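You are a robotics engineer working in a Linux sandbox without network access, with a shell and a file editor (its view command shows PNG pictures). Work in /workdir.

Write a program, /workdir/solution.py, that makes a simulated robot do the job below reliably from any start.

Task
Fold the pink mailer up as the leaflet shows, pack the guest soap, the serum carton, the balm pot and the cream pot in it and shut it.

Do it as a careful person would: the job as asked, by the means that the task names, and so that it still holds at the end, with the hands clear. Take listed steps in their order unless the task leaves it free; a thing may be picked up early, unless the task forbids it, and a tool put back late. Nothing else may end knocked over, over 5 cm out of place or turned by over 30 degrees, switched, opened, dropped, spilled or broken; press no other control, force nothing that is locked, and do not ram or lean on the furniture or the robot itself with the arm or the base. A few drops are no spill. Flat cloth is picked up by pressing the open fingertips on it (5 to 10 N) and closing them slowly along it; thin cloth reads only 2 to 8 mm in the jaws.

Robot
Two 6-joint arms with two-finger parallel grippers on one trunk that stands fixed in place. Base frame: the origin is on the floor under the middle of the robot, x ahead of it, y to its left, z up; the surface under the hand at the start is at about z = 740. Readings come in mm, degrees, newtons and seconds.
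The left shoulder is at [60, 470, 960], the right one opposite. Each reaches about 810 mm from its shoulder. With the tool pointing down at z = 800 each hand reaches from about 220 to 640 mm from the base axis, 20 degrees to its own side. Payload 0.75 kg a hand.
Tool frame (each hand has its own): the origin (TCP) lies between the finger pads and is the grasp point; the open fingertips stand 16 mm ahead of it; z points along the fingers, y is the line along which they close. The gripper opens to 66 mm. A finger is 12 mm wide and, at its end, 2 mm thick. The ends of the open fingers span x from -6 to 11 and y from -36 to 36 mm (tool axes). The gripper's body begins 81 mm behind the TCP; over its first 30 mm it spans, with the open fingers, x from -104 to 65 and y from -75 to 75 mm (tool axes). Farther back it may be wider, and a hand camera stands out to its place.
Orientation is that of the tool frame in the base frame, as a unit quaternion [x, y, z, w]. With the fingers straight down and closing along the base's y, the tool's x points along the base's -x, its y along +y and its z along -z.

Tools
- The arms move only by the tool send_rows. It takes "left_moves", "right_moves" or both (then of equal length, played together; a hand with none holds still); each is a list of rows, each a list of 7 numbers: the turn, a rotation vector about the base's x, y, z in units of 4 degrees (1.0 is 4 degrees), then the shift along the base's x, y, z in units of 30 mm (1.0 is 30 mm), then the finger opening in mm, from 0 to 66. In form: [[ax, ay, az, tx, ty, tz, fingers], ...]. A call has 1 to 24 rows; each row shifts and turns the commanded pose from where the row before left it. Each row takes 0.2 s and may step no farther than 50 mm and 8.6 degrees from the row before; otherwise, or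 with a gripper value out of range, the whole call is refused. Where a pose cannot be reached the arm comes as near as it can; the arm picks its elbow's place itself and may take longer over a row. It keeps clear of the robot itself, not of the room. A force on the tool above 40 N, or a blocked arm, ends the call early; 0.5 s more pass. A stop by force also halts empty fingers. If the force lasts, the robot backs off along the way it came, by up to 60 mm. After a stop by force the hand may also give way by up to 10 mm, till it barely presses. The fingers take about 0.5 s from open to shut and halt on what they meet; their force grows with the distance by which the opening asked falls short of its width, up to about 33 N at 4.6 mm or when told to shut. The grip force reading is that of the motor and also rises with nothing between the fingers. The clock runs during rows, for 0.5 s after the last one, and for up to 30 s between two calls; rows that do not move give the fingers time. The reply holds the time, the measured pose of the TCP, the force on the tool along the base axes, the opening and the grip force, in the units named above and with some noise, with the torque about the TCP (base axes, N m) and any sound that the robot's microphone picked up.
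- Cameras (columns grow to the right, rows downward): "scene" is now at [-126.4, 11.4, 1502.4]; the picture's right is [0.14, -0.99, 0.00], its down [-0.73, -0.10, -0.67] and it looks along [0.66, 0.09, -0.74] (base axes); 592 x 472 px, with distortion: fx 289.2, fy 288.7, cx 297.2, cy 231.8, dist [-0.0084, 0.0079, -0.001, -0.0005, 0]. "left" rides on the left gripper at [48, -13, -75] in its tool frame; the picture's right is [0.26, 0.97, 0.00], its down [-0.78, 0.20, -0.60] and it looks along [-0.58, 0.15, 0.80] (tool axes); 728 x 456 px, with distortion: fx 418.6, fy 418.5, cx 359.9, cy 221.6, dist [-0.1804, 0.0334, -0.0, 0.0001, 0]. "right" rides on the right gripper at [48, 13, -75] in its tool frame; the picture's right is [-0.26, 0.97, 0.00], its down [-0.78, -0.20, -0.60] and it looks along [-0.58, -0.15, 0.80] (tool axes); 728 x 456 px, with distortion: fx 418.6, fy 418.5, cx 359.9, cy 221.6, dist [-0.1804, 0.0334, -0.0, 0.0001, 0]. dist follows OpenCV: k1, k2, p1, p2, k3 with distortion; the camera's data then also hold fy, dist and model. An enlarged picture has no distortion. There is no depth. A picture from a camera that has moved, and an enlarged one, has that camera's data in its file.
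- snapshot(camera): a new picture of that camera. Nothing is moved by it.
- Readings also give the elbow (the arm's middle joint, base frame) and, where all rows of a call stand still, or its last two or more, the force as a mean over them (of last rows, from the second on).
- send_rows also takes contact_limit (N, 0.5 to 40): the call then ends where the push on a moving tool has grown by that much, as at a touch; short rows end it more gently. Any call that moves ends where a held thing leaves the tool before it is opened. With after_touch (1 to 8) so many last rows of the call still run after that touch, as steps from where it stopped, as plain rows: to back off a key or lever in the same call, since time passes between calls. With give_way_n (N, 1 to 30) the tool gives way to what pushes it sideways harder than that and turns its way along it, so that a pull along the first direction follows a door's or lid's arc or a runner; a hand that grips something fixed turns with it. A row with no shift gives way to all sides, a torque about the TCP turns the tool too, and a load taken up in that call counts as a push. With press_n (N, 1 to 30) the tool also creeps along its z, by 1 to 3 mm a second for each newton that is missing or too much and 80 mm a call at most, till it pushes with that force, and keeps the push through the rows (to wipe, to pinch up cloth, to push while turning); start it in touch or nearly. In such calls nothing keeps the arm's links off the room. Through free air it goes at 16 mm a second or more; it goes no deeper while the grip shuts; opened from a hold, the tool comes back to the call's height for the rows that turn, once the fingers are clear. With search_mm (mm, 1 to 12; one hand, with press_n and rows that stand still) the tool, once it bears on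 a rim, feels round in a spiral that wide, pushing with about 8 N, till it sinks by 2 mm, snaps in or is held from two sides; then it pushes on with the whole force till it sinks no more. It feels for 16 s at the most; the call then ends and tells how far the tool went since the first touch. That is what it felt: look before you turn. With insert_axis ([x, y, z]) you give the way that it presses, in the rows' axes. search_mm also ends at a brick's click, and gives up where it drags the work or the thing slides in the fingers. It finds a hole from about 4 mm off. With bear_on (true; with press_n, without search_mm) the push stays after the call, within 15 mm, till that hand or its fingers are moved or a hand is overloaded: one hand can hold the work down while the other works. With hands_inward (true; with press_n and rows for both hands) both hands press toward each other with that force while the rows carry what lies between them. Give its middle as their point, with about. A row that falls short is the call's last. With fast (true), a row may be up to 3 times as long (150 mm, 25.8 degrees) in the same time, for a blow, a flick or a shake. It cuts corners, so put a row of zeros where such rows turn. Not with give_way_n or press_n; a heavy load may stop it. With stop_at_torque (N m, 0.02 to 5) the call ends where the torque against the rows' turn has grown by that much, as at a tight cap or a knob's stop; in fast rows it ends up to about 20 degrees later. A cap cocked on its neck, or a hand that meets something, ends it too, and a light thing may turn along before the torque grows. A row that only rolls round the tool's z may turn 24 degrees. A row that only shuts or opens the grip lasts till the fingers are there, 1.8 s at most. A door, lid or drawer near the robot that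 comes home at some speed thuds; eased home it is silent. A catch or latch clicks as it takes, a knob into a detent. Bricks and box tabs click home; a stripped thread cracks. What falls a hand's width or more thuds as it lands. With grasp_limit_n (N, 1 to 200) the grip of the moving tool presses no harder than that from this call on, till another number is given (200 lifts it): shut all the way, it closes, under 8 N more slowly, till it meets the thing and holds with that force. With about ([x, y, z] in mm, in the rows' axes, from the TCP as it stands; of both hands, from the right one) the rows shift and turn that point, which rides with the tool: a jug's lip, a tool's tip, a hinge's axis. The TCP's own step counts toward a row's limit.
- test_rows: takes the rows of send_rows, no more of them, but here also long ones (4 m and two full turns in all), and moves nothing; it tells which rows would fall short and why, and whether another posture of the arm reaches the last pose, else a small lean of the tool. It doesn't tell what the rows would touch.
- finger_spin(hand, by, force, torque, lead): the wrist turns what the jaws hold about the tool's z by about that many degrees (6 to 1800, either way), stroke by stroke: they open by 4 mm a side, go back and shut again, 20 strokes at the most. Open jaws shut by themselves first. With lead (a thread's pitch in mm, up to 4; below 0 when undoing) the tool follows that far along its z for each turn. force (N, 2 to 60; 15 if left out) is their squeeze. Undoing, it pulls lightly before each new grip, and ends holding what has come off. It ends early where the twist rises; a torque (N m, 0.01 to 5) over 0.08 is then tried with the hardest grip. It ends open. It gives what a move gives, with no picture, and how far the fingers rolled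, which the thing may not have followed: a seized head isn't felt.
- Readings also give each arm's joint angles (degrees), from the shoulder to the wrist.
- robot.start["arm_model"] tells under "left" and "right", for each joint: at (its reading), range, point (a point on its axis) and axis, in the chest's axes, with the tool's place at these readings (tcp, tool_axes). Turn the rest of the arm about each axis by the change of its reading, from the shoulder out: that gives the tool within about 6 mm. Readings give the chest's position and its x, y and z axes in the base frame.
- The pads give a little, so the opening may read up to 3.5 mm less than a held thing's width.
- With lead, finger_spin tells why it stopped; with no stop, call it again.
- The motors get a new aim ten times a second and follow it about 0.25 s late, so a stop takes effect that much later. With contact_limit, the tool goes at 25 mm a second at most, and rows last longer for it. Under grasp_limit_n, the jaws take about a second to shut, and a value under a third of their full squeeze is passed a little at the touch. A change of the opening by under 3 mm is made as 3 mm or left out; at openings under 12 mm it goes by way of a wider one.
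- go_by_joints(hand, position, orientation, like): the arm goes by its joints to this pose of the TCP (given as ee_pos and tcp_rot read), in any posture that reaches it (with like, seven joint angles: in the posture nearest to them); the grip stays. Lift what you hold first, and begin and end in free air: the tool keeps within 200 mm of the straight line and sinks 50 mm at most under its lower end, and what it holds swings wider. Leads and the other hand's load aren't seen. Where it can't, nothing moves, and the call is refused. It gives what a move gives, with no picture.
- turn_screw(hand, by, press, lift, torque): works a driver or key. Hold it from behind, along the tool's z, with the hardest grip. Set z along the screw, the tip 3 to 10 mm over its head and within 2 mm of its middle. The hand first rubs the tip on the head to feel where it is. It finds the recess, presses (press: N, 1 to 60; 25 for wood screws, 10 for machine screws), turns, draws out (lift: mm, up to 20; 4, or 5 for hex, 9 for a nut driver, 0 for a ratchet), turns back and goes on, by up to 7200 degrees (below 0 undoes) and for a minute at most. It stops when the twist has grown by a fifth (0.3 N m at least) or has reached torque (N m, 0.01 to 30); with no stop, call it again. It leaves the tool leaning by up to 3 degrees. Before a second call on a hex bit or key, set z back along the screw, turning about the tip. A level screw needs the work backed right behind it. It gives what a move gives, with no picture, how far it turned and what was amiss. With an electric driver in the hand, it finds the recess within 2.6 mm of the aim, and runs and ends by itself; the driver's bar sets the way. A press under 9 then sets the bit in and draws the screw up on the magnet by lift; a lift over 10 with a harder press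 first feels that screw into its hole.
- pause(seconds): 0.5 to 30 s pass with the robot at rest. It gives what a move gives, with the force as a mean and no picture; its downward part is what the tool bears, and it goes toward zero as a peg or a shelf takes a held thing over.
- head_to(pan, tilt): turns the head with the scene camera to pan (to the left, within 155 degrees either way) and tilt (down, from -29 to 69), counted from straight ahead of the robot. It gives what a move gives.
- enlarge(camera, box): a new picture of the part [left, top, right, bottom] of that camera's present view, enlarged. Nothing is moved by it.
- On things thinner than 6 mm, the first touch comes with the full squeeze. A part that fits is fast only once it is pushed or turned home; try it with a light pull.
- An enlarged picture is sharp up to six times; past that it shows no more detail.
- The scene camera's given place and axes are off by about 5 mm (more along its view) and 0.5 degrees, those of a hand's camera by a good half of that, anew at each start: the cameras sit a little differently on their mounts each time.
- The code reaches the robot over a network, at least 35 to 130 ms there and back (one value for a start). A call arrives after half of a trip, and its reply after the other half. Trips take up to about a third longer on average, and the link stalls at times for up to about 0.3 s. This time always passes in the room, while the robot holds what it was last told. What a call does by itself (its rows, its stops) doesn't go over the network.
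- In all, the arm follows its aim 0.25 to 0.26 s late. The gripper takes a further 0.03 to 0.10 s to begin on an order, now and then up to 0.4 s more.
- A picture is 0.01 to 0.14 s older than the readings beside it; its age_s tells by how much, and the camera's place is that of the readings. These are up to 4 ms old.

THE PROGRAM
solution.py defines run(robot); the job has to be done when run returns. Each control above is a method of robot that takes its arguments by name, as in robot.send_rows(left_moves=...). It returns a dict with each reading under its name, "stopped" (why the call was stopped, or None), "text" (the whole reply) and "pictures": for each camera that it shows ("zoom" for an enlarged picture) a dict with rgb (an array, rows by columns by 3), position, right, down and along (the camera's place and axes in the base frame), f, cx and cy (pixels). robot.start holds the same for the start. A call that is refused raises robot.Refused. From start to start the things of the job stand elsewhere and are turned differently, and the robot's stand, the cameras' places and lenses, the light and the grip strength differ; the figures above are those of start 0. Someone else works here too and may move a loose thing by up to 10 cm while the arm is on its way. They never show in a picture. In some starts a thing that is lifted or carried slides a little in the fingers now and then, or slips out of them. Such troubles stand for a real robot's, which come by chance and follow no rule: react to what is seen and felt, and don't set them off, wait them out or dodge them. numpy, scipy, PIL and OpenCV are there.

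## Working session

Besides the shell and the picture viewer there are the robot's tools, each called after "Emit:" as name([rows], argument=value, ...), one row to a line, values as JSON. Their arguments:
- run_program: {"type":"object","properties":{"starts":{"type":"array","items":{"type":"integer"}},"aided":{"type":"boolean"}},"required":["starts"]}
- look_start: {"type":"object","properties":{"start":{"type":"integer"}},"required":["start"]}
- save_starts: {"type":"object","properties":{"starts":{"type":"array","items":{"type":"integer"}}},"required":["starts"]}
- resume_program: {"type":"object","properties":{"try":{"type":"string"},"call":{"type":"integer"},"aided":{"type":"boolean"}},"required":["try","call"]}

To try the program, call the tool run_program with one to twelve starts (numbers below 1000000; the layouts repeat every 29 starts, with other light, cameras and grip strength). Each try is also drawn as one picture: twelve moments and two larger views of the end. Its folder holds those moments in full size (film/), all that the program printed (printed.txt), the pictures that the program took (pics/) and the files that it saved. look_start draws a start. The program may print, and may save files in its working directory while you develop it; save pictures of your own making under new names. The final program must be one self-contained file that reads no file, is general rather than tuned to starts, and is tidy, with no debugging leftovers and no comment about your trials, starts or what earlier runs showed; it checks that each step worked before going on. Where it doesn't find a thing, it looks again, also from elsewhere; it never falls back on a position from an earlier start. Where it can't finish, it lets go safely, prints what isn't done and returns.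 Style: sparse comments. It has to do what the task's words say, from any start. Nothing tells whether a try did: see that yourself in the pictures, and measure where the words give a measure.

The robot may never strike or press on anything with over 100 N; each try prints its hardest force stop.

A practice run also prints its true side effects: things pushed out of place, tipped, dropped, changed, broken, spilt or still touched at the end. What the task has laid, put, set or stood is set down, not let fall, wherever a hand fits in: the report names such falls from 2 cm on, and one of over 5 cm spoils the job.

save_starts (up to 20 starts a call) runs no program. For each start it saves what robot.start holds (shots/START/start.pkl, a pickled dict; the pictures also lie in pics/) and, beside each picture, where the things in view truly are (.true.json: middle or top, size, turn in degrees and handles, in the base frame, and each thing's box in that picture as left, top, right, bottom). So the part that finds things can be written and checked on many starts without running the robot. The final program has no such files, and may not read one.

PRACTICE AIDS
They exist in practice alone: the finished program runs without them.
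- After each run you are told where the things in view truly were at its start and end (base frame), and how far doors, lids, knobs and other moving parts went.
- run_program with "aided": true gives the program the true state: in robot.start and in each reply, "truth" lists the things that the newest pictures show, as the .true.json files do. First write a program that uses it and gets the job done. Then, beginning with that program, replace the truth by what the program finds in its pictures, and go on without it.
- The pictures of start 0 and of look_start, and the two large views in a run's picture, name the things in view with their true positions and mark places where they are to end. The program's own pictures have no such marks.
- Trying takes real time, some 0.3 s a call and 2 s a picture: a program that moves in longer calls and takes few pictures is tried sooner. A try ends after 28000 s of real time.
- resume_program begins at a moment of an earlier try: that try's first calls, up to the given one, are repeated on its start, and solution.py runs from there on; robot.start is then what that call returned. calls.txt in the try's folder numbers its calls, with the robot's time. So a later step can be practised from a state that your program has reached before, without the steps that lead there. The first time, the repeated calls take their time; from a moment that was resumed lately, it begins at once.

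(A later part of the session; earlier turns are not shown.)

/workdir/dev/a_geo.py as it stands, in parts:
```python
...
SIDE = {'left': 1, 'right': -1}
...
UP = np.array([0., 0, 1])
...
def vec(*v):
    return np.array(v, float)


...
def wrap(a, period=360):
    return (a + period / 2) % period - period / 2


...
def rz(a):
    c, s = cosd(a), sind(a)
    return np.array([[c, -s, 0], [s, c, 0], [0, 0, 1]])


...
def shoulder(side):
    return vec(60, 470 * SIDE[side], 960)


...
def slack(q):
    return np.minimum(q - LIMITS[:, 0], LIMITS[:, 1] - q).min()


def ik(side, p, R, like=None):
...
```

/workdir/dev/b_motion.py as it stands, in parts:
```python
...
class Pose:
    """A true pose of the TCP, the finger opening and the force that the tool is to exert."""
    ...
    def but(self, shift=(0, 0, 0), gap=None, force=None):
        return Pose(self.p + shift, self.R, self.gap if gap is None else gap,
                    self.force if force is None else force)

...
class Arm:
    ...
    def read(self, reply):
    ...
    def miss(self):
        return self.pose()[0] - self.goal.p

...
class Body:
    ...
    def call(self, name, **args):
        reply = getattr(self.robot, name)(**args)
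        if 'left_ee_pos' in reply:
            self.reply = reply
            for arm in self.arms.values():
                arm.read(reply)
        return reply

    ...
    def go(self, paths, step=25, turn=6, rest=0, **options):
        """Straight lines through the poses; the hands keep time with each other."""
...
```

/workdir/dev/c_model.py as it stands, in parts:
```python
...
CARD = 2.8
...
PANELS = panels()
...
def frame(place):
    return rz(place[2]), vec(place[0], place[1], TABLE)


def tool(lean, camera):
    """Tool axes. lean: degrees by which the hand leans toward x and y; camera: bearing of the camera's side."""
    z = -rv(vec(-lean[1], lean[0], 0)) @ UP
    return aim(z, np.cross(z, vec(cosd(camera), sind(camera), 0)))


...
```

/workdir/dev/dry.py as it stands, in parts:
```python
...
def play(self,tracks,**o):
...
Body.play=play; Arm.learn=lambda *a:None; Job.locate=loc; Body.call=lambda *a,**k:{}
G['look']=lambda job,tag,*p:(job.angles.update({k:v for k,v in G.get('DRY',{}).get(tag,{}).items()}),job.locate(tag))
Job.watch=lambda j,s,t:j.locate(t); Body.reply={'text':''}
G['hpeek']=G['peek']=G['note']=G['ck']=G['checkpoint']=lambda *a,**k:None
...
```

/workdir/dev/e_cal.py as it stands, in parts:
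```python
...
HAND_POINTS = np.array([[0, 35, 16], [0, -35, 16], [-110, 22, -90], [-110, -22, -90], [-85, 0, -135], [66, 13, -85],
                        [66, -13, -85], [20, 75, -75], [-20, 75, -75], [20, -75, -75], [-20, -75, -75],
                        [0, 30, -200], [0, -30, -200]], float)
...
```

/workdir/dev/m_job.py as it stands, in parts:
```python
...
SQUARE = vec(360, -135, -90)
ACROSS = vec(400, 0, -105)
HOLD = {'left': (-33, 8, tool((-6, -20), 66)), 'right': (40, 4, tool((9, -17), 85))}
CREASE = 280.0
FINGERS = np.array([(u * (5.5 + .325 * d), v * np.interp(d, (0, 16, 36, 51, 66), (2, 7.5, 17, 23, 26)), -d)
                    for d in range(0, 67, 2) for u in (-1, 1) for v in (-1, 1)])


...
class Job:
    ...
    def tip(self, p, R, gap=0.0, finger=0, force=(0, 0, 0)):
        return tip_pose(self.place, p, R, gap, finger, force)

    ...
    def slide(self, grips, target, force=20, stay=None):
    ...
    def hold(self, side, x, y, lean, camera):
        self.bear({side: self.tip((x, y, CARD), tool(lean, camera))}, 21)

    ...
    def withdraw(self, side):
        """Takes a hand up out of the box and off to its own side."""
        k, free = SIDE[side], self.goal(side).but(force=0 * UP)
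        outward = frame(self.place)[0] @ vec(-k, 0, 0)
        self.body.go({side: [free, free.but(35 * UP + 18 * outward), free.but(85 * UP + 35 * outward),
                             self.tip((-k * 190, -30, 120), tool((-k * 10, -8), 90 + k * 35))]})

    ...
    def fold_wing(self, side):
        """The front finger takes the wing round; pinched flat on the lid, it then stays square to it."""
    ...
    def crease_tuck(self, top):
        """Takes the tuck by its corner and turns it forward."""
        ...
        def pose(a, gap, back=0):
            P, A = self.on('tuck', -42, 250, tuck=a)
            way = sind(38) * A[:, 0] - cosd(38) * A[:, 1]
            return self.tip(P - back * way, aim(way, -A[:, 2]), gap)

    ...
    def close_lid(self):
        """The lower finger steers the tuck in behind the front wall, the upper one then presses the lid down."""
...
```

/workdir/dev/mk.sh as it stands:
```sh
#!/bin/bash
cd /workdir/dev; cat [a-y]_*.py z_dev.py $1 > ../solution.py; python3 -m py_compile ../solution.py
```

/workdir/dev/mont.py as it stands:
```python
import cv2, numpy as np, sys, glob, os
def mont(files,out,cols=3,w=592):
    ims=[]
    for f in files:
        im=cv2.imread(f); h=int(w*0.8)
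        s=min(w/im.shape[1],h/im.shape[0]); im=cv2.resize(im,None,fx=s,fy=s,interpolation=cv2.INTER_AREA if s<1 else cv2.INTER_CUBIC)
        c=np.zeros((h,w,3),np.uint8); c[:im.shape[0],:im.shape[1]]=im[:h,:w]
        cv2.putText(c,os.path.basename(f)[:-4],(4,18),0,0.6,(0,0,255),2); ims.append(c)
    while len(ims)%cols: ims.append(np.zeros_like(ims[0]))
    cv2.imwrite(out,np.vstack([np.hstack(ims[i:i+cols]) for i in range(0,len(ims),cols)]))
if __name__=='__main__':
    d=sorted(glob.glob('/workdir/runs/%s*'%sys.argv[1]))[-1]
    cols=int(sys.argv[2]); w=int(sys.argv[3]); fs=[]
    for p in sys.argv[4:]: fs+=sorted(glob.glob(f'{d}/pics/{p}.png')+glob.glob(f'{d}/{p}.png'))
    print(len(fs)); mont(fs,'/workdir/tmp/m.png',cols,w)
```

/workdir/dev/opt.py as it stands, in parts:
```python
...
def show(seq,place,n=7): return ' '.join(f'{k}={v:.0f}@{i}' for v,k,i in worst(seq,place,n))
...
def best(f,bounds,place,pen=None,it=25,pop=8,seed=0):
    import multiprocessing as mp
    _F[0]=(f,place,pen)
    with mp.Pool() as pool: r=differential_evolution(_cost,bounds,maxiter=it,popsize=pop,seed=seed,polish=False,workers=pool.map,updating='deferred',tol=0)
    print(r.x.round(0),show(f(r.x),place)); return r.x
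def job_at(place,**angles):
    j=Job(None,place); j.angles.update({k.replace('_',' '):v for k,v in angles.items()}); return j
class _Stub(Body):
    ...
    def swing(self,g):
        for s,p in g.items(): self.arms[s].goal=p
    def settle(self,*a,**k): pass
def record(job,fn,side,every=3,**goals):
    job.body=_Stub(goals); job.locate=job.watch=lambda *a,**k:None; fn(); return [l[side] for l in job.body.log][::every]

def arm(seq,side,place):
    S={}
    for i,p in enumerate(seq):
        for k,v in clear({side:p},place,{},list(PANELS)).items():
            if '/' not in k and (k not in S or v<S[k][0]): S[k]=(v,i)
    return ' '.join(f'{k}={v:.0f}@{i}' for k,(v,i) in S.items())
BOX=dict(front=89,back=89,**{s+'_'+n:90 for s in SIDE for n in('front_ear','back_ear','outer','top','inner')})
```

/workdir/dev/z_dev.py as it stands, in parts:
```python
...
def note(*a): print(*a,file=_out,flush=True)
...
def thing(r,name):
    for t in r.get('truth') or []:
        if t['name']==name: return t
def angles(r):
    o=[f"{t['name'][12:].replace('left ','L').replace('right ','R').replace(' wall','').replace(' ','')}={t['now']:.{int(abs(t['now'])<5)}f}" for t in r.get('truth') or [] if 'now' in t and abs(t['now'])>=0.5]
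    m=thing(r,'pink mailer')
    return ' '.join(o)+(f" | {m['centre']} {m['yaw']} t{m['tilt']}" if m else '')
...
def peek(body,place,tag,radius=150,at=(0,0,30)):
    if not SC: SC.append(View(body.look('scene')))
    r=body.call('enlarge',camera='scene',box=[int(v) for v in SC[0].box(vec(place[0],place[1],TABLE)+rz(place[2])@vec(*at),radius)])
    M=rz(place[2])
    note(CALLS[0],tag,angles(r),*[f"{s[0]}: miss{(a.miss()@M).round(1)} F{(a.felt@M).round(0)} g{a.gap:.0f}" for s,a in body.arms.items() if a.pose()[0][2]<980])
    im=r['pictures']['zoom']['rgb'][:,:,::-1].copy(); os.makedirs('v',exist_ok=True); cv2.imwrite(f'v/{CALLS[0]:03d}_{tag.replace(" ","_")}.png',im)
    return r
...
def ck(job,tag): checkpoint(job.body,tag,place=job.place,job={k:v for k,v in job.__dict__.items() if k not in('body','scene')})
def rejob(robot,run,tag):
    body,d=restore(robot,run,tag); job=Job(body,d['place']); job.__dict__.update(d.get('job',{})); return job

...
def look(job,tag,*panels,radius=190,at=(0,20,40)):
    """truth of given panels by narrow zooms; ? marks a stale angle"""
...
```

```bash
cd /workdir/dev; sed -i "s/P, A = self.on('tuck', -42, 250, tuck=a)/P, A = self.on('tuck', -50, 250, tuck=a)/; s/way = sind(38) \* A\[:, 0\] - cosd(38) \* A\[:, 1\]/way = sind(18) * A[:, 0] - cosd(18) * A[:, 1]/" m_job.py; cat > t9.py <<'E'
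from opt import *
place=vec(360,-30,-97)
W=dict(left_wing=95,right_wing=95)
j=job_at(place,**BOX,**W); s1=record(j,lambda:j.crease_tuck(80),'left',1)
print('tuck',len(s1),arm(s1,'left',place),show([({'left':p},j.angles,['tuck']) for p in s1[-42:]],place))
j.angles['tuck']=40; s2=record(j,lambda:j.close_lid(),'left',1,left=s1[-1])
print('lid',len(s2),arm(s2,'left',place))
def f(x):
    h=j.tip((89,x[0],61),tool((x[1],x[2]),x[3]))
    return [({'left':p,'right':h},{**j.angles,'lid':l,'tuck':t},['l:'+n for n in PANELS]+['right '+n for n in('top','outer','inner','front ear','back ear')]) for p,l,t in zip(s1[-14:-13]+s2[20:50:6],(0,15,30,45,60,90),(80,114,114,114,114,90))]
best(f,[(-30,10),(10,45),(-15,15),(-60,100)],place,it=12,pop=6)
side='left';j=job_at(place,**BOX,right_wing=95); seq=record(j,lambda:j.fold_wing(side),side,1)[-50:]
def f(x):
    h=j.tip((x[0],x[1],CARD),tool((x[2],x[3]),x[4]))
    return [({'right':h},j.angles,['base'])]+[({side:p,'right':h},j.angles,['l:'+n for n in PANELS]+['base']) for p in seq[20:30:4]]
best(f,[(0,55),(-25,15),(-10,25),(-28,0),(0,120)],place,it=12,pop=6)
E
OMP_NUM_THREADS=1 python3 t9.py
```

```text
tuck 52 lW=14@9 lslack=28@13 lq5=32@33 lplate=50@41 ltable=115@41 lW=14@0 l.f-/left wing=17@32 l.f-/lid=23@21 l.f+/lid=23@24 lslack=28@3 l.f+/left wing=31@3 lq5=32@23
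lid 67 lW=37@6 lslack=26@53 lq5=48@0 lplate=17@44 ltable=86@42
[  7.  44.  -7. -45.] r.f+/right wing=10@5 r.f+/lid=10@5 hands=16@5 lplate=17@5 r.rail/lid=23@2 r.rail/tuck=24@3 r.d405/lid=28@0
[ 18. -16.  -0.  -7.  90.] l.cube/left wing=11@3 r.f-/front=12@0 l.d405/tuck=17@3 r.rail/right wing=17@0 r.cube/lid=18@0 hands=20@1 l.rail/lid=21@3
```

```bash
cd /workdir/dev; python3 - <<'E'
s=open('m_job.py').read()
s=s.replace("ACROSS = vec(400, 0, -105)\n","""ACROSS = vec(400, 0, -105)
PACK = vec(362, -28, -100)
# name: length, width, height, its place in the box and the hand's lean there
ITEMS = {'guest soap': (58, 38, 20, (43, 5), (-5, -15)), 'serum carton': (62, 22, 22, (1, 5), (0, -15)),
         'balm pot': (40, 40, 18, (-42, 26), (5, -25)), 'cream pot': (38, 38, 22, (-42, -19), (5, -8))}
""")
s+='''
    def grasp_axes(self, name, P, turn):
        """The tool axes for taking a thing that leave the arm the most room."""
        length, width, _, _, lean = ITEMS[name]

        def room(R):
            q, B = ik('left', P - 23 * R[:, 2], R), P + (HAND_POINTS - 23 * UP) @ R.T
            if q is None or abs(q[4]) < 12:
                return -99
            plate = np.maximum(B[:, 0] - 170, B[:, 2] - 850).min()
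            column = np.linalg.norm((B - shoulder('left'))[:, :2], axis=1).min() - 95
            return min(slack(q), abs(q[4]), plate, column, 30) - .05 * (B[:, 0].max() - P[0])

        turns = turn + 90 + (np.arange(0, 360, 180) if length > width else np.arange(0, 360, 15))
        return max((rz(a) @ tool((0, lean[1]), 90) for a in turns), key=room)

    def pack(self, name):
        body, arm = self.body, self.body.arms['left']
        length, width, height, slot, lean = ITEMS[name]
        M, origin = frame(self.place)
        inside = M @ tool(lean, 90)
        via = Pose(vec(320, 250, 870), inside, 66)
        P, turn = self.find(name)
        R = self.grasp_axes(name, P, turn)
        grasp = Pose(P + 12 * UP - 10 * R[:, 2], R, min(66, width + 26))
        body.go({'left': via})
        body.swing({'left': grasp.but(90 * UP)})
        body.go({'left': grasp.but(30 * UP)}, rest=1)
        body.settle('left')
        body.go({'left': grasp}, step=10, rest=1)
        body.play({'left': [grasp.but(gap=0)]}, grasp_limit_n=8)
        note(name, 'gap', arm.gap, body.reply['left_grip_force'], arm.miss())
        body.go({'left': grasp.but(90 * UP, 0)}, step=15)
        body.swing({'left': via.but(gap=0)})
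        down = Pose(origin + M @ vec(*slot, CARD + 12) - 10 * inside[:, 2], inside)
        station = Pose(origin + M @ vec(-150, -45, 125), inside)
        above = down.but(-95 * inside[:, 2])
        body.go({'left': [station, above, down.but(-30 * inside[:, 2])]}, rest=1)
        body.settle('left')
        body.go({'left': [down.but(10 * UP), down.but(force=-2 * UP)]}, step=6, rest=1)
        note(name, 'gap', arm.gap, body.reply['left_grip_force'], arm.miss() @ M)
        loose = arm.gap + 6
        body.play({'left': [down.but(gap=loose)] * 2})
        body.go({'left': [above.but(gap=loose), station.but(gap=loose)]}, step=15)
'''
open('m_job.py','w').write(s)
s=open('z_dev.py').read()
s+='''
def _find(self,name):
    for cam in ('scene','left'):
        t=thing(self.body.call('enlarge',camera='scene',box=[120,200,290,335]) if cam=='scene' else self.body.call('snapshot',camera=cam),name)
        if t: return vec(*t['centre'][:2],t['foot_top_z'][0]),t['yaw']
Job.find=_find
def items(job,tag):
    r=peek(job.body,job.place,tag,120,(0,0,20)); M,O=frame(job.place-getattr(job,'delta',0))
    note('   ',*[f"{n[:5]}{((vec(*t['centre'])-O)@M).round().astype(int).tolist()}y{wrap(t['yaw']-job.place[2],180):.0f}t{t['tilt']}" for n in ITEMS for t in [thing(r,n)] if t])
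'''
open('z_dev.py','w').write(s)
E
cat > e24.py <<'E'
DRY={'rw':{'right wing':95},'lw':{'left wing':95}}
def run(robot):
    job=rejob(robot,'059','boxed'); body=job.body; A=job.angles
    job.watch=lambda s,t:look(job,t,s+' wing','lid',radius=120,at=(-SIDE[s]*60,40,90))
    job.slide({'left':HOLD['left']},vec(*PACK[:2],job.place[2]),stay='left'); look(job,'slid')
    job.fold_wing('right'); look(job,'rw','right wing'); A['right wing']=95
    job.withdraw('left'); job.hold('right',18,-16,(0,-7),90); look(job,'held')
    job.fold_wing('left'); look(job,'lw','left wing'); job.withdraw('right'); look(job,'free','left wing','right wing','lid')
    ck(job,'wings')
E
./mk.sh e24.py; sed -i "s/^Job.watch=lambda j,s,t:j.locate(t); /Job.watch=lambda j,s,t:j.locate(t); G['items']=lambda j,t:j.locate(t); Job.find=lambda j,n:(vec(350,300,748),10); /; s/^G\['look'\]=lambda job,tag,\*p:/G['look']=lambda job,tag,*p,**k:/; s/Body.reply={'text':''}/Body.reply={'text':'','left_grip_force':0}/" dry.py; OMP_NUM_THREADS=1 python3 dry.py -w | cut -c1-400
```

```text
Traceback (most recent call last):
  File "/workdir/dev/dry.py", line 61, in <module>
    try: G['run'](types.SimpleNamespace(start={'text':''}))
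         ~~~~~~~~^^^^^^^^^^^^^^^^^^^^^^^^^^^^^^^^^^^^^^^^^^
  File "solution.py", line 1158, in run
    job.slide({'left':HOLD['left']},vec(*PACK[:2],job.place[2]),stay='left'); look(job,'slid')
    ~~~~~~~~~^^^^^^^^^^^^^^^^^^^^^^^^^^^^^^^^^^^^^^^^^^^^^^^^^^^^^^^^^^^^^^^
  File "/workdir/dev/dry.py", line 59, in sl
    self.bear,self.rise=be,ri; _sl(self,grips,target,*a,**k); del self.bear,self.rise
                               ~~~^^^^^^^^^^^^^^^^^^^^^^^^^^
  File "solution.py", line 675, in slide
    self.rise(*(s for s in grips if s != stay), by=80)
    ~~~~~~~~~^^^^^^^^^^^^^^^^^^^^^^^^^^^^^^^^^^^^^^^^^
  File "/workdir/dev/dry.py", line 58, in ri
    def ri(*a,**k): self.place=target.copy(); JOB[:]=[self]; _ri(self,*a,**k)
                                                             ~~~^^^^^^^^^^^^^
  File "solution.py", line 633, in rise
    self.body.go({s: [g, g.but((0, 0, by), gap)] for s, g in free.items()})
    ~~~~~~~~~~~~^^^^^^^^^^^^^^^^^^^^^^^^^^^^^^^^^^^^^^^^^^^^^^^^^^^^^^^^^^^
  File "solution.py", line 272, in go
    for i in range(1, max(len(p) for p in paths.values())):
                      ~~~^^^^^^^^^^^^^^^^^^^^^^^^^^^^^^^^
ValueError: max() iterable argument is empty
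```

```bash
cd /workdir; ls; ls dev; wc -l dev/*.py; cat dev/mk.sh; cat dev/r.sh; cat dev/e24.py
```

```text
__pycache__
dev
pics
runs
shots
solution.py
start0
tmp
a_geo.py
b_motion.py
c_model.py
cam.py
d_vis.py
dry.py
e10.py
e11.py
e12.py
e13.py
e14.py
e15.py
e16.py
e17.py
e18.py
e19.py
e20.py
e21.py
e22.py
e23.py
e24.py
e8.py
e9.py
e_cal.py
m_job.py
mk.sh
mont.py
o.sh
off.py
old
opt.py
plot.py
r.sh
t1.py
t2.py
t3.py
t4.py
t5.py
t6.py
t7.py
t8.py
t9.py
z_dev.py
  134 dev/a_geo.py
  179 dev/b_motion.py
   66 dev/c_model.py
   18 dev/cam.py
  125 dev/d_vis.py
   64 dev/dry.py
    2 dev/e10.py
    9 dev/e11.py
   10 dev/e12.py
    5 dev/e13.py
   11 dev/e14.py
    9 dev/e15.py
    4 dev/e16.py
   12 dev/e17.py
   12 dev/e18.py
   28 dev/e19.py
   15 dev/e20.py
   20 dev/e21.py
   10 dev/e22.py
    7 dev/e23.py
    9 dev/e24.py
   25 dev/e8.py
   31 dev/e9.py
   78 dev/e_cal.py
  460 dev/m_job.py
   15 dev/mont.py
   52 dev/off.py
   90 dev/opt.py
   17 dev/plot.py
   16 dev/t1.py
   15 dev/t2.py
   13 dev/t3.py
   15 dev/t4.py
   18 dev/t5.py
    6 dev/t6.py
   26 dev/t7.py
   13 dev/t8.py
   16 dev/t9.py
  111 dev/z_dev.py
 1766 total
#!/bin/bash
cd /workdir/dev; cat [a-y]_*.py z_dev.py $1 > ../solution.py; python3 -m py_compile ../solution.py
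#!/bin/bash
# last run's log (mailer line trimmed) and a montage
d=$(ls -d /workdir/runs/* | tail -1); n=$(basename $d | cut -c1-3); echo $d
cut -c1-${W:-230} $d/out.txt | sed "s/\.0,/,/g; s/, 74[12]\.0\]/]/; s/\.0 t0//; s/  */ /g; s/\. / /g; ${S:-}"; grep -v '^  ' $d/printed.txt | tail -n 2 | cut -c1-250
[ -n "$1" ] && cd /workdir && python3 dev/mont.py $n "$@" 2>&1 | tail -1
DRY={'rw':{'right wing':95},'lw':{'left wing':95}}
def run(robot):
    job=rejob(robot,'059','boxed'); body=job.body; A=job.angles
    job.watch=lambda s,t:look(job,t,s+' wing','lid',radius=120,at=(-SIDE[s]*60,40,90))
    job.slide({'left':HOLD['left']},vec(*PACK[:2],job.place[2]),stay='left'); look(job,'slid')
    job.fold_wing('right'); look(job,'rw','right wing'); A['right wing']=95
    job.withdraw('left'); job.hold('right',18,-16,(0,-7),90); look(job,'held')
    job.fold_wing('left'); look(job,'lw','left wing'); job.withdraw('right'); look(job,'free','left wing','right wing','lid')
    ck(job,'wings')
```

```bash
cd /workdir/dev; cat a_geo.py b_motion.py c_model.py
```

```text
import re

import numpy as np
import cv2
from scipy.optimize import least_squares
from scipy.spatial.transform import Rotation

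TABLE = 740.0
SIDE = {'left': 1, 'right': -1}
DOWN = np.array([[-1., 0, 0], [0, 1, 0], [0, 0, -1]])
UP = np.array([0., 0, 1])


class Failed(Exception):
    pass


def vec(*v):
    return np.array(v, float)


def unit(v):
    return np.asarray(v, float) / np.linalg.norm(v)


def sind(a):
    return np.sin(np.radians(a))


def cosd(a):
    return np.cos(np.radians(a))


def atand(y, x):
    return np.degrees(np.arctan2(y, x))


def wrap(a, period=360):
    return (a + period / 2) % period - period / 2


def rv(v):
    return cv2.Rodrigues(np.radians(np.asarray(v, float)))[0]


def logr(R):
    return np.degrees(Rotation.from_matrix(R).as_rotvec())


def rx(a):
    c, s = cosd(a), sind(a)
    return np.array([[1, 0, 0], [0, c, -s], [0, s, c]])


def ry(a):
    c, s = cosd(a), sind(a)
    return np.array([[c, 0, s], [0, 1, 0], [-s, 0, c]])


def rz(a):
    c, s = cosd(a), sind(a)
    return np.array([[c, -s, 0], [s, c, 0], [0, 0, 1]])


def aim(z, y):
    """Tool axes with the fingers along z, closing as nearly along y as they can."""
    z = unit(z)
    y = unit(np.asarray(y, float) - z * np.dot(y, z))
    return np.stack([np.cross(y, z), y, z], 1)


# ---------------------------------------------------------------- kinematics

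LIMITS = np.array([[-175, 175], [-104, 70], [2, 178], [-175, 175], [-105, 126], [-175, 175]], float)
UPPER, FORE, HAND, CRANK = 305.85, 300.0, 199.7, 11.227


def shoulder(side):
    return vec(60, 470 * SIDE[side], 960)


def chain(side, q):
    """TCP, tool axes, and a point and the direction of each joint's axis."""
    S, R1 = shoulder(side), rz(q[0])
    R2 = R1 @ ry(q[1])
    R3 = R2 @ ry(q[2])
    R4 = R3 @ rz(q[3])
    R = R4 @ ry(q[4]) @ rz(q[5])
    E = S + R2 @ vec(59.55, 0, 300)
    W = E + FORE * R3[:, 2]
    return (W + HAND * R[:, 2], R, np.array([S, S, E, W, W, W]),
            np.array([UP, R1[:, 1], R1[:, 1], R3[:, 2], R4[:, 1], R[:, 2]]))


def fk(side, q):
    return chain(side, q)[:2]


def postures(side, p, R):
    W = p - HAND * R[:, 2] - shoulder(side)
    d = np.linalg.norm(W)
    if not 60 < d < UPPER + FORE - 1:
        return []
    q1 = atand(W[1], W[0])
    lift = np.degrees(np.arccos((UPPER ** 2 + d * d - FORE ** 2) / (2 * UPPER * d)))
    q2 = atand(np.hypot(W[0], W[1]), W[2]) - lift - CRANK
    q3 = np.degrees(np.arccos((d * d - UPPER ** 2 - FORE ** 2) / (2 * UPPER * FORE))) + CRANK
    M = (rz(q1) @ ry(q2 + q3)).T @ R
    q5 = np.degrees(np.arccos(np.clip(M[2, 2], -1, 1)))
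    return [vec(q1, q2, q3, atand(s * M[1, 2], s * M[0, 2]), s * q5, atand(s * M[2, 1], -s * M[2, 0]))
            for s in (1, -1)]


def slack(q):
    return np.minimum(q - LIMITS[:, 0], LIMITS[:, 1] - q).min()


def ik(side, p, R, like=None):
    found = postures(side, p, R)
    if not found:
        return None
    if like is None:
        return found[0]
    return min((like + wrap(q - like) for q in found), key=lambda q: np.abs(q - like).sum())


def gravity(side, q):
    p, R, P, A = chain(side, q)
    S, E, W = P[0], P[2], P[3]
    centres = np.array([S + .68 * (E - S), E + .35 * (W - E), E + .83 * (W - E), W + 45 * R[:, 2],
                        p + R @ vec(-22, 0, -105)])
    carried = np.triu(np.ones((6, 6)))[:, 1:] * vec(.83, .30, .37, .12, .59)
    arm = carried @ centres - carried.sum(1)[:, None] * P
    return 9.81e-3 * (A[:, 1] * arm[:, 0] - A[:, 0] * arm[:, 1])


# ---------------------------------------------------------------- motion

STIFFNESS = vec(1.3, 4.6, 3.96, 1.2, 1.7, 1e3)
PLAY = vec(.29, 0, 0, .08, .09, .3)
PLAY_PER_LOAD = vec(.13, .105, .145, .35, .25, 0)
SAG = vec(0, -.18, -.18, -.7, -.45, 0)


class Pose:
    """A true pose of the TCP, the finger opening and the force that the tool is to exert."""

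    def __init__(self, p, R, gap=0.0, force=(0, 0, 0)):
        self.p, self.R, self.gap, self.force = np.array(p, float), R, gap, np.array(force, float)

    def but(self, shift=(0, 0, 0), gap=None, force=None):
        return Pose(self.p + shift, self.R, self.gap if gap is None else gap,
                    self.force if force is None else force)

    def toward(self, other, t):
        return Pose(self.p + t * (other.p - self.p), rv(t * logr(other.R @ self.R.T)) @ self.R,
                    self.gap + t * (other.gap - self.gap), self.force + t * (other.force - self.force))


class Arm:
    """Turns true poses into rows, allowing for the joints' offsets, sag, play and give."""

    def __init__(self, side, reply):
        self.side = side
        self.offset, self.mount = np.zeros(6), np.zeros(6)
        self.read(reply)
        self.resync()

    def read(self, reply):
        s = self.side
        self.read_pose = (vec(*reply[s + '_ee_pos']), Rotation.from_quat(reply[s + '_tcp_rot']).as_matrix())
        q = np.delete(reply[s + '_joint angles'], 2) * vec(-SIDE[s], 1, 1, -SIDE[s], 1, -SIDE[s])
        fine = ik(s, *self.read_pose, like=q)
        self.q = fine if fine is not None and np.abs(fine - q).max() < 1 else q
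        self.gap = reply[s + '_finger_gap']
        self.felt = vec(*reply[s + '_ft_force'])

    def resync(self, command=None):
        self.command = command or self.read_pose
        self.goal = Pose(*self.pose(), gap=float(np.clip(self.gap, 0, 66)))
        self.want, self.target = self.q.copy(), self.q.copy()
        self.way, self.bias = np.zeros(6), np.zeros(6)

    def pose(self):
        return fk(self.side, self.q + self.offset)

    def miss(self):
        return self.pose()[0] - self.goal.p

    def row(self, goal):
        q = ik(self.side, goal.p, goal.R, like=self.target + self.offset)
        if q is None or slack(q - self.offset) < 0:
            raise Failed('the %s arm cannot reach %s' % (self.side, goal.p.round()))
        _, _, P, A = chain(self.side, q)
        moved, self.target = q - self.offset - self.target, q - self.offset
        weight, push = gravity(self.side, q), np.cross(A, goal.p - P) @ goal.force / 1000
        want = self.target + push / STIFFNESS
        strained = want - self.want - moved
        self.way = np.clip(self.way + np.where(np.abs(moved) > .05, moved, moved + strained) / .04, -1, 1)
        self.want = want
        play = PLAY + PLAY_PER_LOAD * np.abs(weight - push)
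        p, R = fk(self.side, want + self.bias + SAG * weight + play * self.way)
        shift, turn = p - self.command[0], logr(R @ self.command[1].T)
        part = min(1, 49 / (np.linalg.norm(shift) + 1e-9), 8.5 / (np.linalg.norm(turn) + 1e-9))
        self.command = (self.command[0] + part * shift, rv(part * turn) @ self.command[1])
        self.goal = goal
        return [*(part * turn / 4), *(part * shift / 30), float(np.clip(goal.gap, 0, 66))]

    def learn(self, gain=.3):
        """The robot's commanded pose drifts; a rest in free air shows where to."""
        (p, R), (p0, R0) = self.read_pose, fk(self.side, self.target + self.bias)
        self.command = (self.command[0] + gain * (p - p0), rv(gain * logr(R @ R0.T)) @ self.command[1])

    def trim(self):
        short = self.target - self.q
        self.bias += short * np.where(short * self.way > 0, .9, .4)
        self.want = self.want - short * (np.abs(short) > .06)


class Body:
    laden = False

    def __init__(self, robot):
        self.robot = robot
        self.reply = robot.start
        self.arms = {s: Arm(s, robot.start) for s in SIDE}

    def call(self, name, **args):
        reply = getattr(self.robot, name)(**args)
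        if 'left_ee_pos' in reply:
            self.reply = reply
            for arm in self.arms.values():
                arm.read(reply)
        return reply

    def look(self, camera, box=None):
        if box is None:
            return self.call('snapshot', camera=camera)['pictures'][camera]
        return self.call('enlarge', camera=camera, box=[int(b) for b in box])['pictures']['zoom']

    def play(self, tracks, **options):
        """Sends dense poses, one to a row."""
        count = max(len(t) for t in tracks.values())
        for first in range(0, count, 24):
            rows, commands = {s: [] for s in tracks}, []
            for i in range(first, min(count, first + 24)):
                for s, t in tracks.items():
                    rows[s].append(self.arms[s].row(t[min(i, len(t) - 1)]))
                commands.append({s: arm.command for s, arm in self.arms.items()})
            while commands:
                reply = self.call('send_rows', **{s + '_moves': r for s, r in rows.items()}, **options)
                trouble = reply['stopped'] or next((l for l in reply['text'].split('\n') if 'out of reach' in l), None)
                if not trouble:
                    break
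                row = re.search(r'row (\d+)', trouble)
                done = min(int(row[1]), len(commands)) if row else len(commands)
                if 'held thing' not in trouble or self.laden:
                    for arm in self.arms.values():
                        arm.resync()
                    raise Failed(trouble)
                for s, command in commands[done - 1].items():
                    self.command(s, *command)
                rows, commands = {s: r[done:] for s, r in rows.items()}, commands[done:]

    def command(self, side, p, R):
        self.call('go_by_joints', hand=side, position=p.tolist(), orientation=Rotation.from_matrix(R).as_quat().tolist())

    def go(self, paths, step=25, turn=6, rest=0, **options):
        """Straight lines through the poses; the hands keep time with each other."""
        paths = {s: [self.arms[s].goal] + (p if isinstance(p, list) else [p]) for s, p in paths.items()}
        tracks = {s: [] for s in paths}
        for i in range(1, max(len(p) for p in paths.values())):
            legs = {s: (p[min(i - 1, len(p) - 1)], p[min(i, len(p) - 1)]) for s, p in paths.items()}
            n = max(max(1, np.linalg.norm(b.p - a.p) / step, np.linalg.norm(logr(b.R @ a.R.T)) / turn,
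                        np.linalg.norm(b.force - a.force) / 5) for a, b in legs.values())
            n = int(np.ceil(n - 1e-6))
            for s, (a, b) in legs.items():
                tracks[s] += [a.toward(b, (k + 1) / n) for k in range(n)]
        self.play({s: t + t[-1:] * rest for s, t in tracks.items()}, **options)

    def swing(self, goals):
        """Joint by joint through free air."""
        ends = {s: (self.arms[s].target + self.arms[s].offset, ik(s, g.p, g.R)) for s, g in goals.items()}
        if any(b is None for a, b in ends.values()):
            raise Failed('a place is out of reach')
        n = 1
        while True:
            tracks = {s: [Pose(*fk(s, a + (b - a) * k / n), goals[s].gap) for k in range(n + 1)]
                      for s, (a, b) in ends.items()}
            if all(np.linalg.norm(v.p - u.p) < 36 and np.linalg.norm(logr(v.R @ u.R.T)) < 7.5
                   for t in tracks.values() for u, v in zip(t, t[1:])):
                break
            n += 1 + n // 8
        for s in goals:
            self.arms[s].bias[:] = 0
        self.play({s: t[1:] + t[-1:] for s, t in tracks.items()})
        for s in goals:
            self.arms[s].learn()

    def settle(self, *sides, within=1.1, tries=3):
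        """Trims out what the hands still miss in free air."""
        for _ in range(tries):
            off = [self.arms[s] for s in sides if np.linalg.norm(self.arms[s].miss()) > within]
            if not off:
                break
            for arm in off:
                arm.trim()
            self.play({arm.side: [arm.goal] * 2 for arm in off})

    def home(self, side, pose):
        """Goes there by an absolute command, so that the commanded pose is known from now on."""
        self.command(side, pose.p, pose.R)
        self.arms[side].resync((pose.p, pose.R))


# ---------------------------------------------------------------- the mailer
# Its frame: origin under the middle of the base, x along it to the right, y to the back.

CARD = 2.8


def mirrored(half):
    return half + [(-x, y) for x, y in half[::-1]]


def panels():
    """name: (parent, a point of the crease, the way out from it, outline), all in the flat blank."""
    ear = [(90, 60.1), (138.8, 60.1), (142.5, 63.8), (142.5, 96.6), (117.7, 110.5), (90, 112.2)]
    found = {
        'base': (None, (0, 0), (0, 1), mirrored([(93.3, -56.5), (93.3, 56.5)])),
        'front': ('base', (0, -56.5), (0, -1),
                  mirrored([(90, -56.5), (90, -114.3), (11, -114.3), (9.5, -108.8), (5.5, -104.8), (.1, -103.3)])),
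        'back': ('base', (0, 56.5), (0, 1), mirrored([(90, 56.5), (90, 114.7)])),
        'lid': ('back', (0, 114.7), (0, 1), mirrored([(82.3, 114.7), (82.3, 223.9)])),
        'tuck': ('lid', (0, 223.9), (0, 1),
                 mirrored([(77.4, 223.9), (77.4, 254), (75.7, 262.3), (70.6, 269.7), (64, 274), (55.5, 275.8)]))}
    for side, k in SIDE.items():
        for name, parent, crease, outline in (
                ('front ear', 'front', 90, [(x, -y) for x, y in ear]),
                ('back ear', 'back', 90, ear),
                ('outer', 'base', 93.3, [(93.3, -57.8), (151.4, -57.8), (151.4, 57.8), (93.3, 57.8)]),
                ('top', side + ' outer', 151.4, [(151.4, -53.9), (158.2, -53.6), (158.2, 53.6), (151.4, 53.9)]),
                ('inner', side + ' top', 158.2, [(158.2, -53.6), (214.4, -50.6), (214.4, 50.6), (158.2, 53.6)]),
                ('wing', 'lid', 82.3, [(82.3, 117.8), (90.2, 119), (98.5, 122.9), (107, 129.5), (115, 138.4),
                                       (123, 149.7), (131, 163.5), (131, 200.1), (82.3, 217.2)])):
            found[side + ' ' + name] = (parent, (-k * crease, 0), (-k, 0), [(-k * x, y) for x, y in outline])
    return found


PANELS = panels()


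def fold(angles):
    """For each panel, the turn and shift that take it from the flat blank to its place."""
    frames = {}
    for name, (parent, crease, out, _) in PANELS.items():
        if parent is None:
            frames[name] = (np.eye(3), np.zeros(3))
            continue
        R0, t0 = frames[parent]
        R, c = rv(angles.get(name, 0) * vec(out[1], -out[0], 0)), vec(*crease, CARD / 2)
        frames[name] = (R0 @ R, t0 + R0 @ (c - R @ c))
    return frames


def frame(place):
    return rz(place[2]), vec(place[0], place[1], TABLE)


def tool(lean, camera):
    """Tool axes. lean: degrees by which the hand leans toward x and y; camera: bearing of the camera's side."""
    z = -rv(vec(-lean[1], lean[0], 0)) @ UP
    return aim(z, np.cross(z, vec(cosd(camera), sind(camera), 0)))


def tip_pose(place, p, R, gap=0.0, finger=0, force=(0, 0, 0)):
    """The pose that puts a fingertip (-1, 1: by the tool's y; 0: between them) at p of the mailer's frame."""
    M, origin = frame(place)
    return Pose(origin + M @ (vec(*p) - R @ vec(0, finger * (gap / 2 + .5), 16.5)), M @ R, gap, M @ vec(*force))
```

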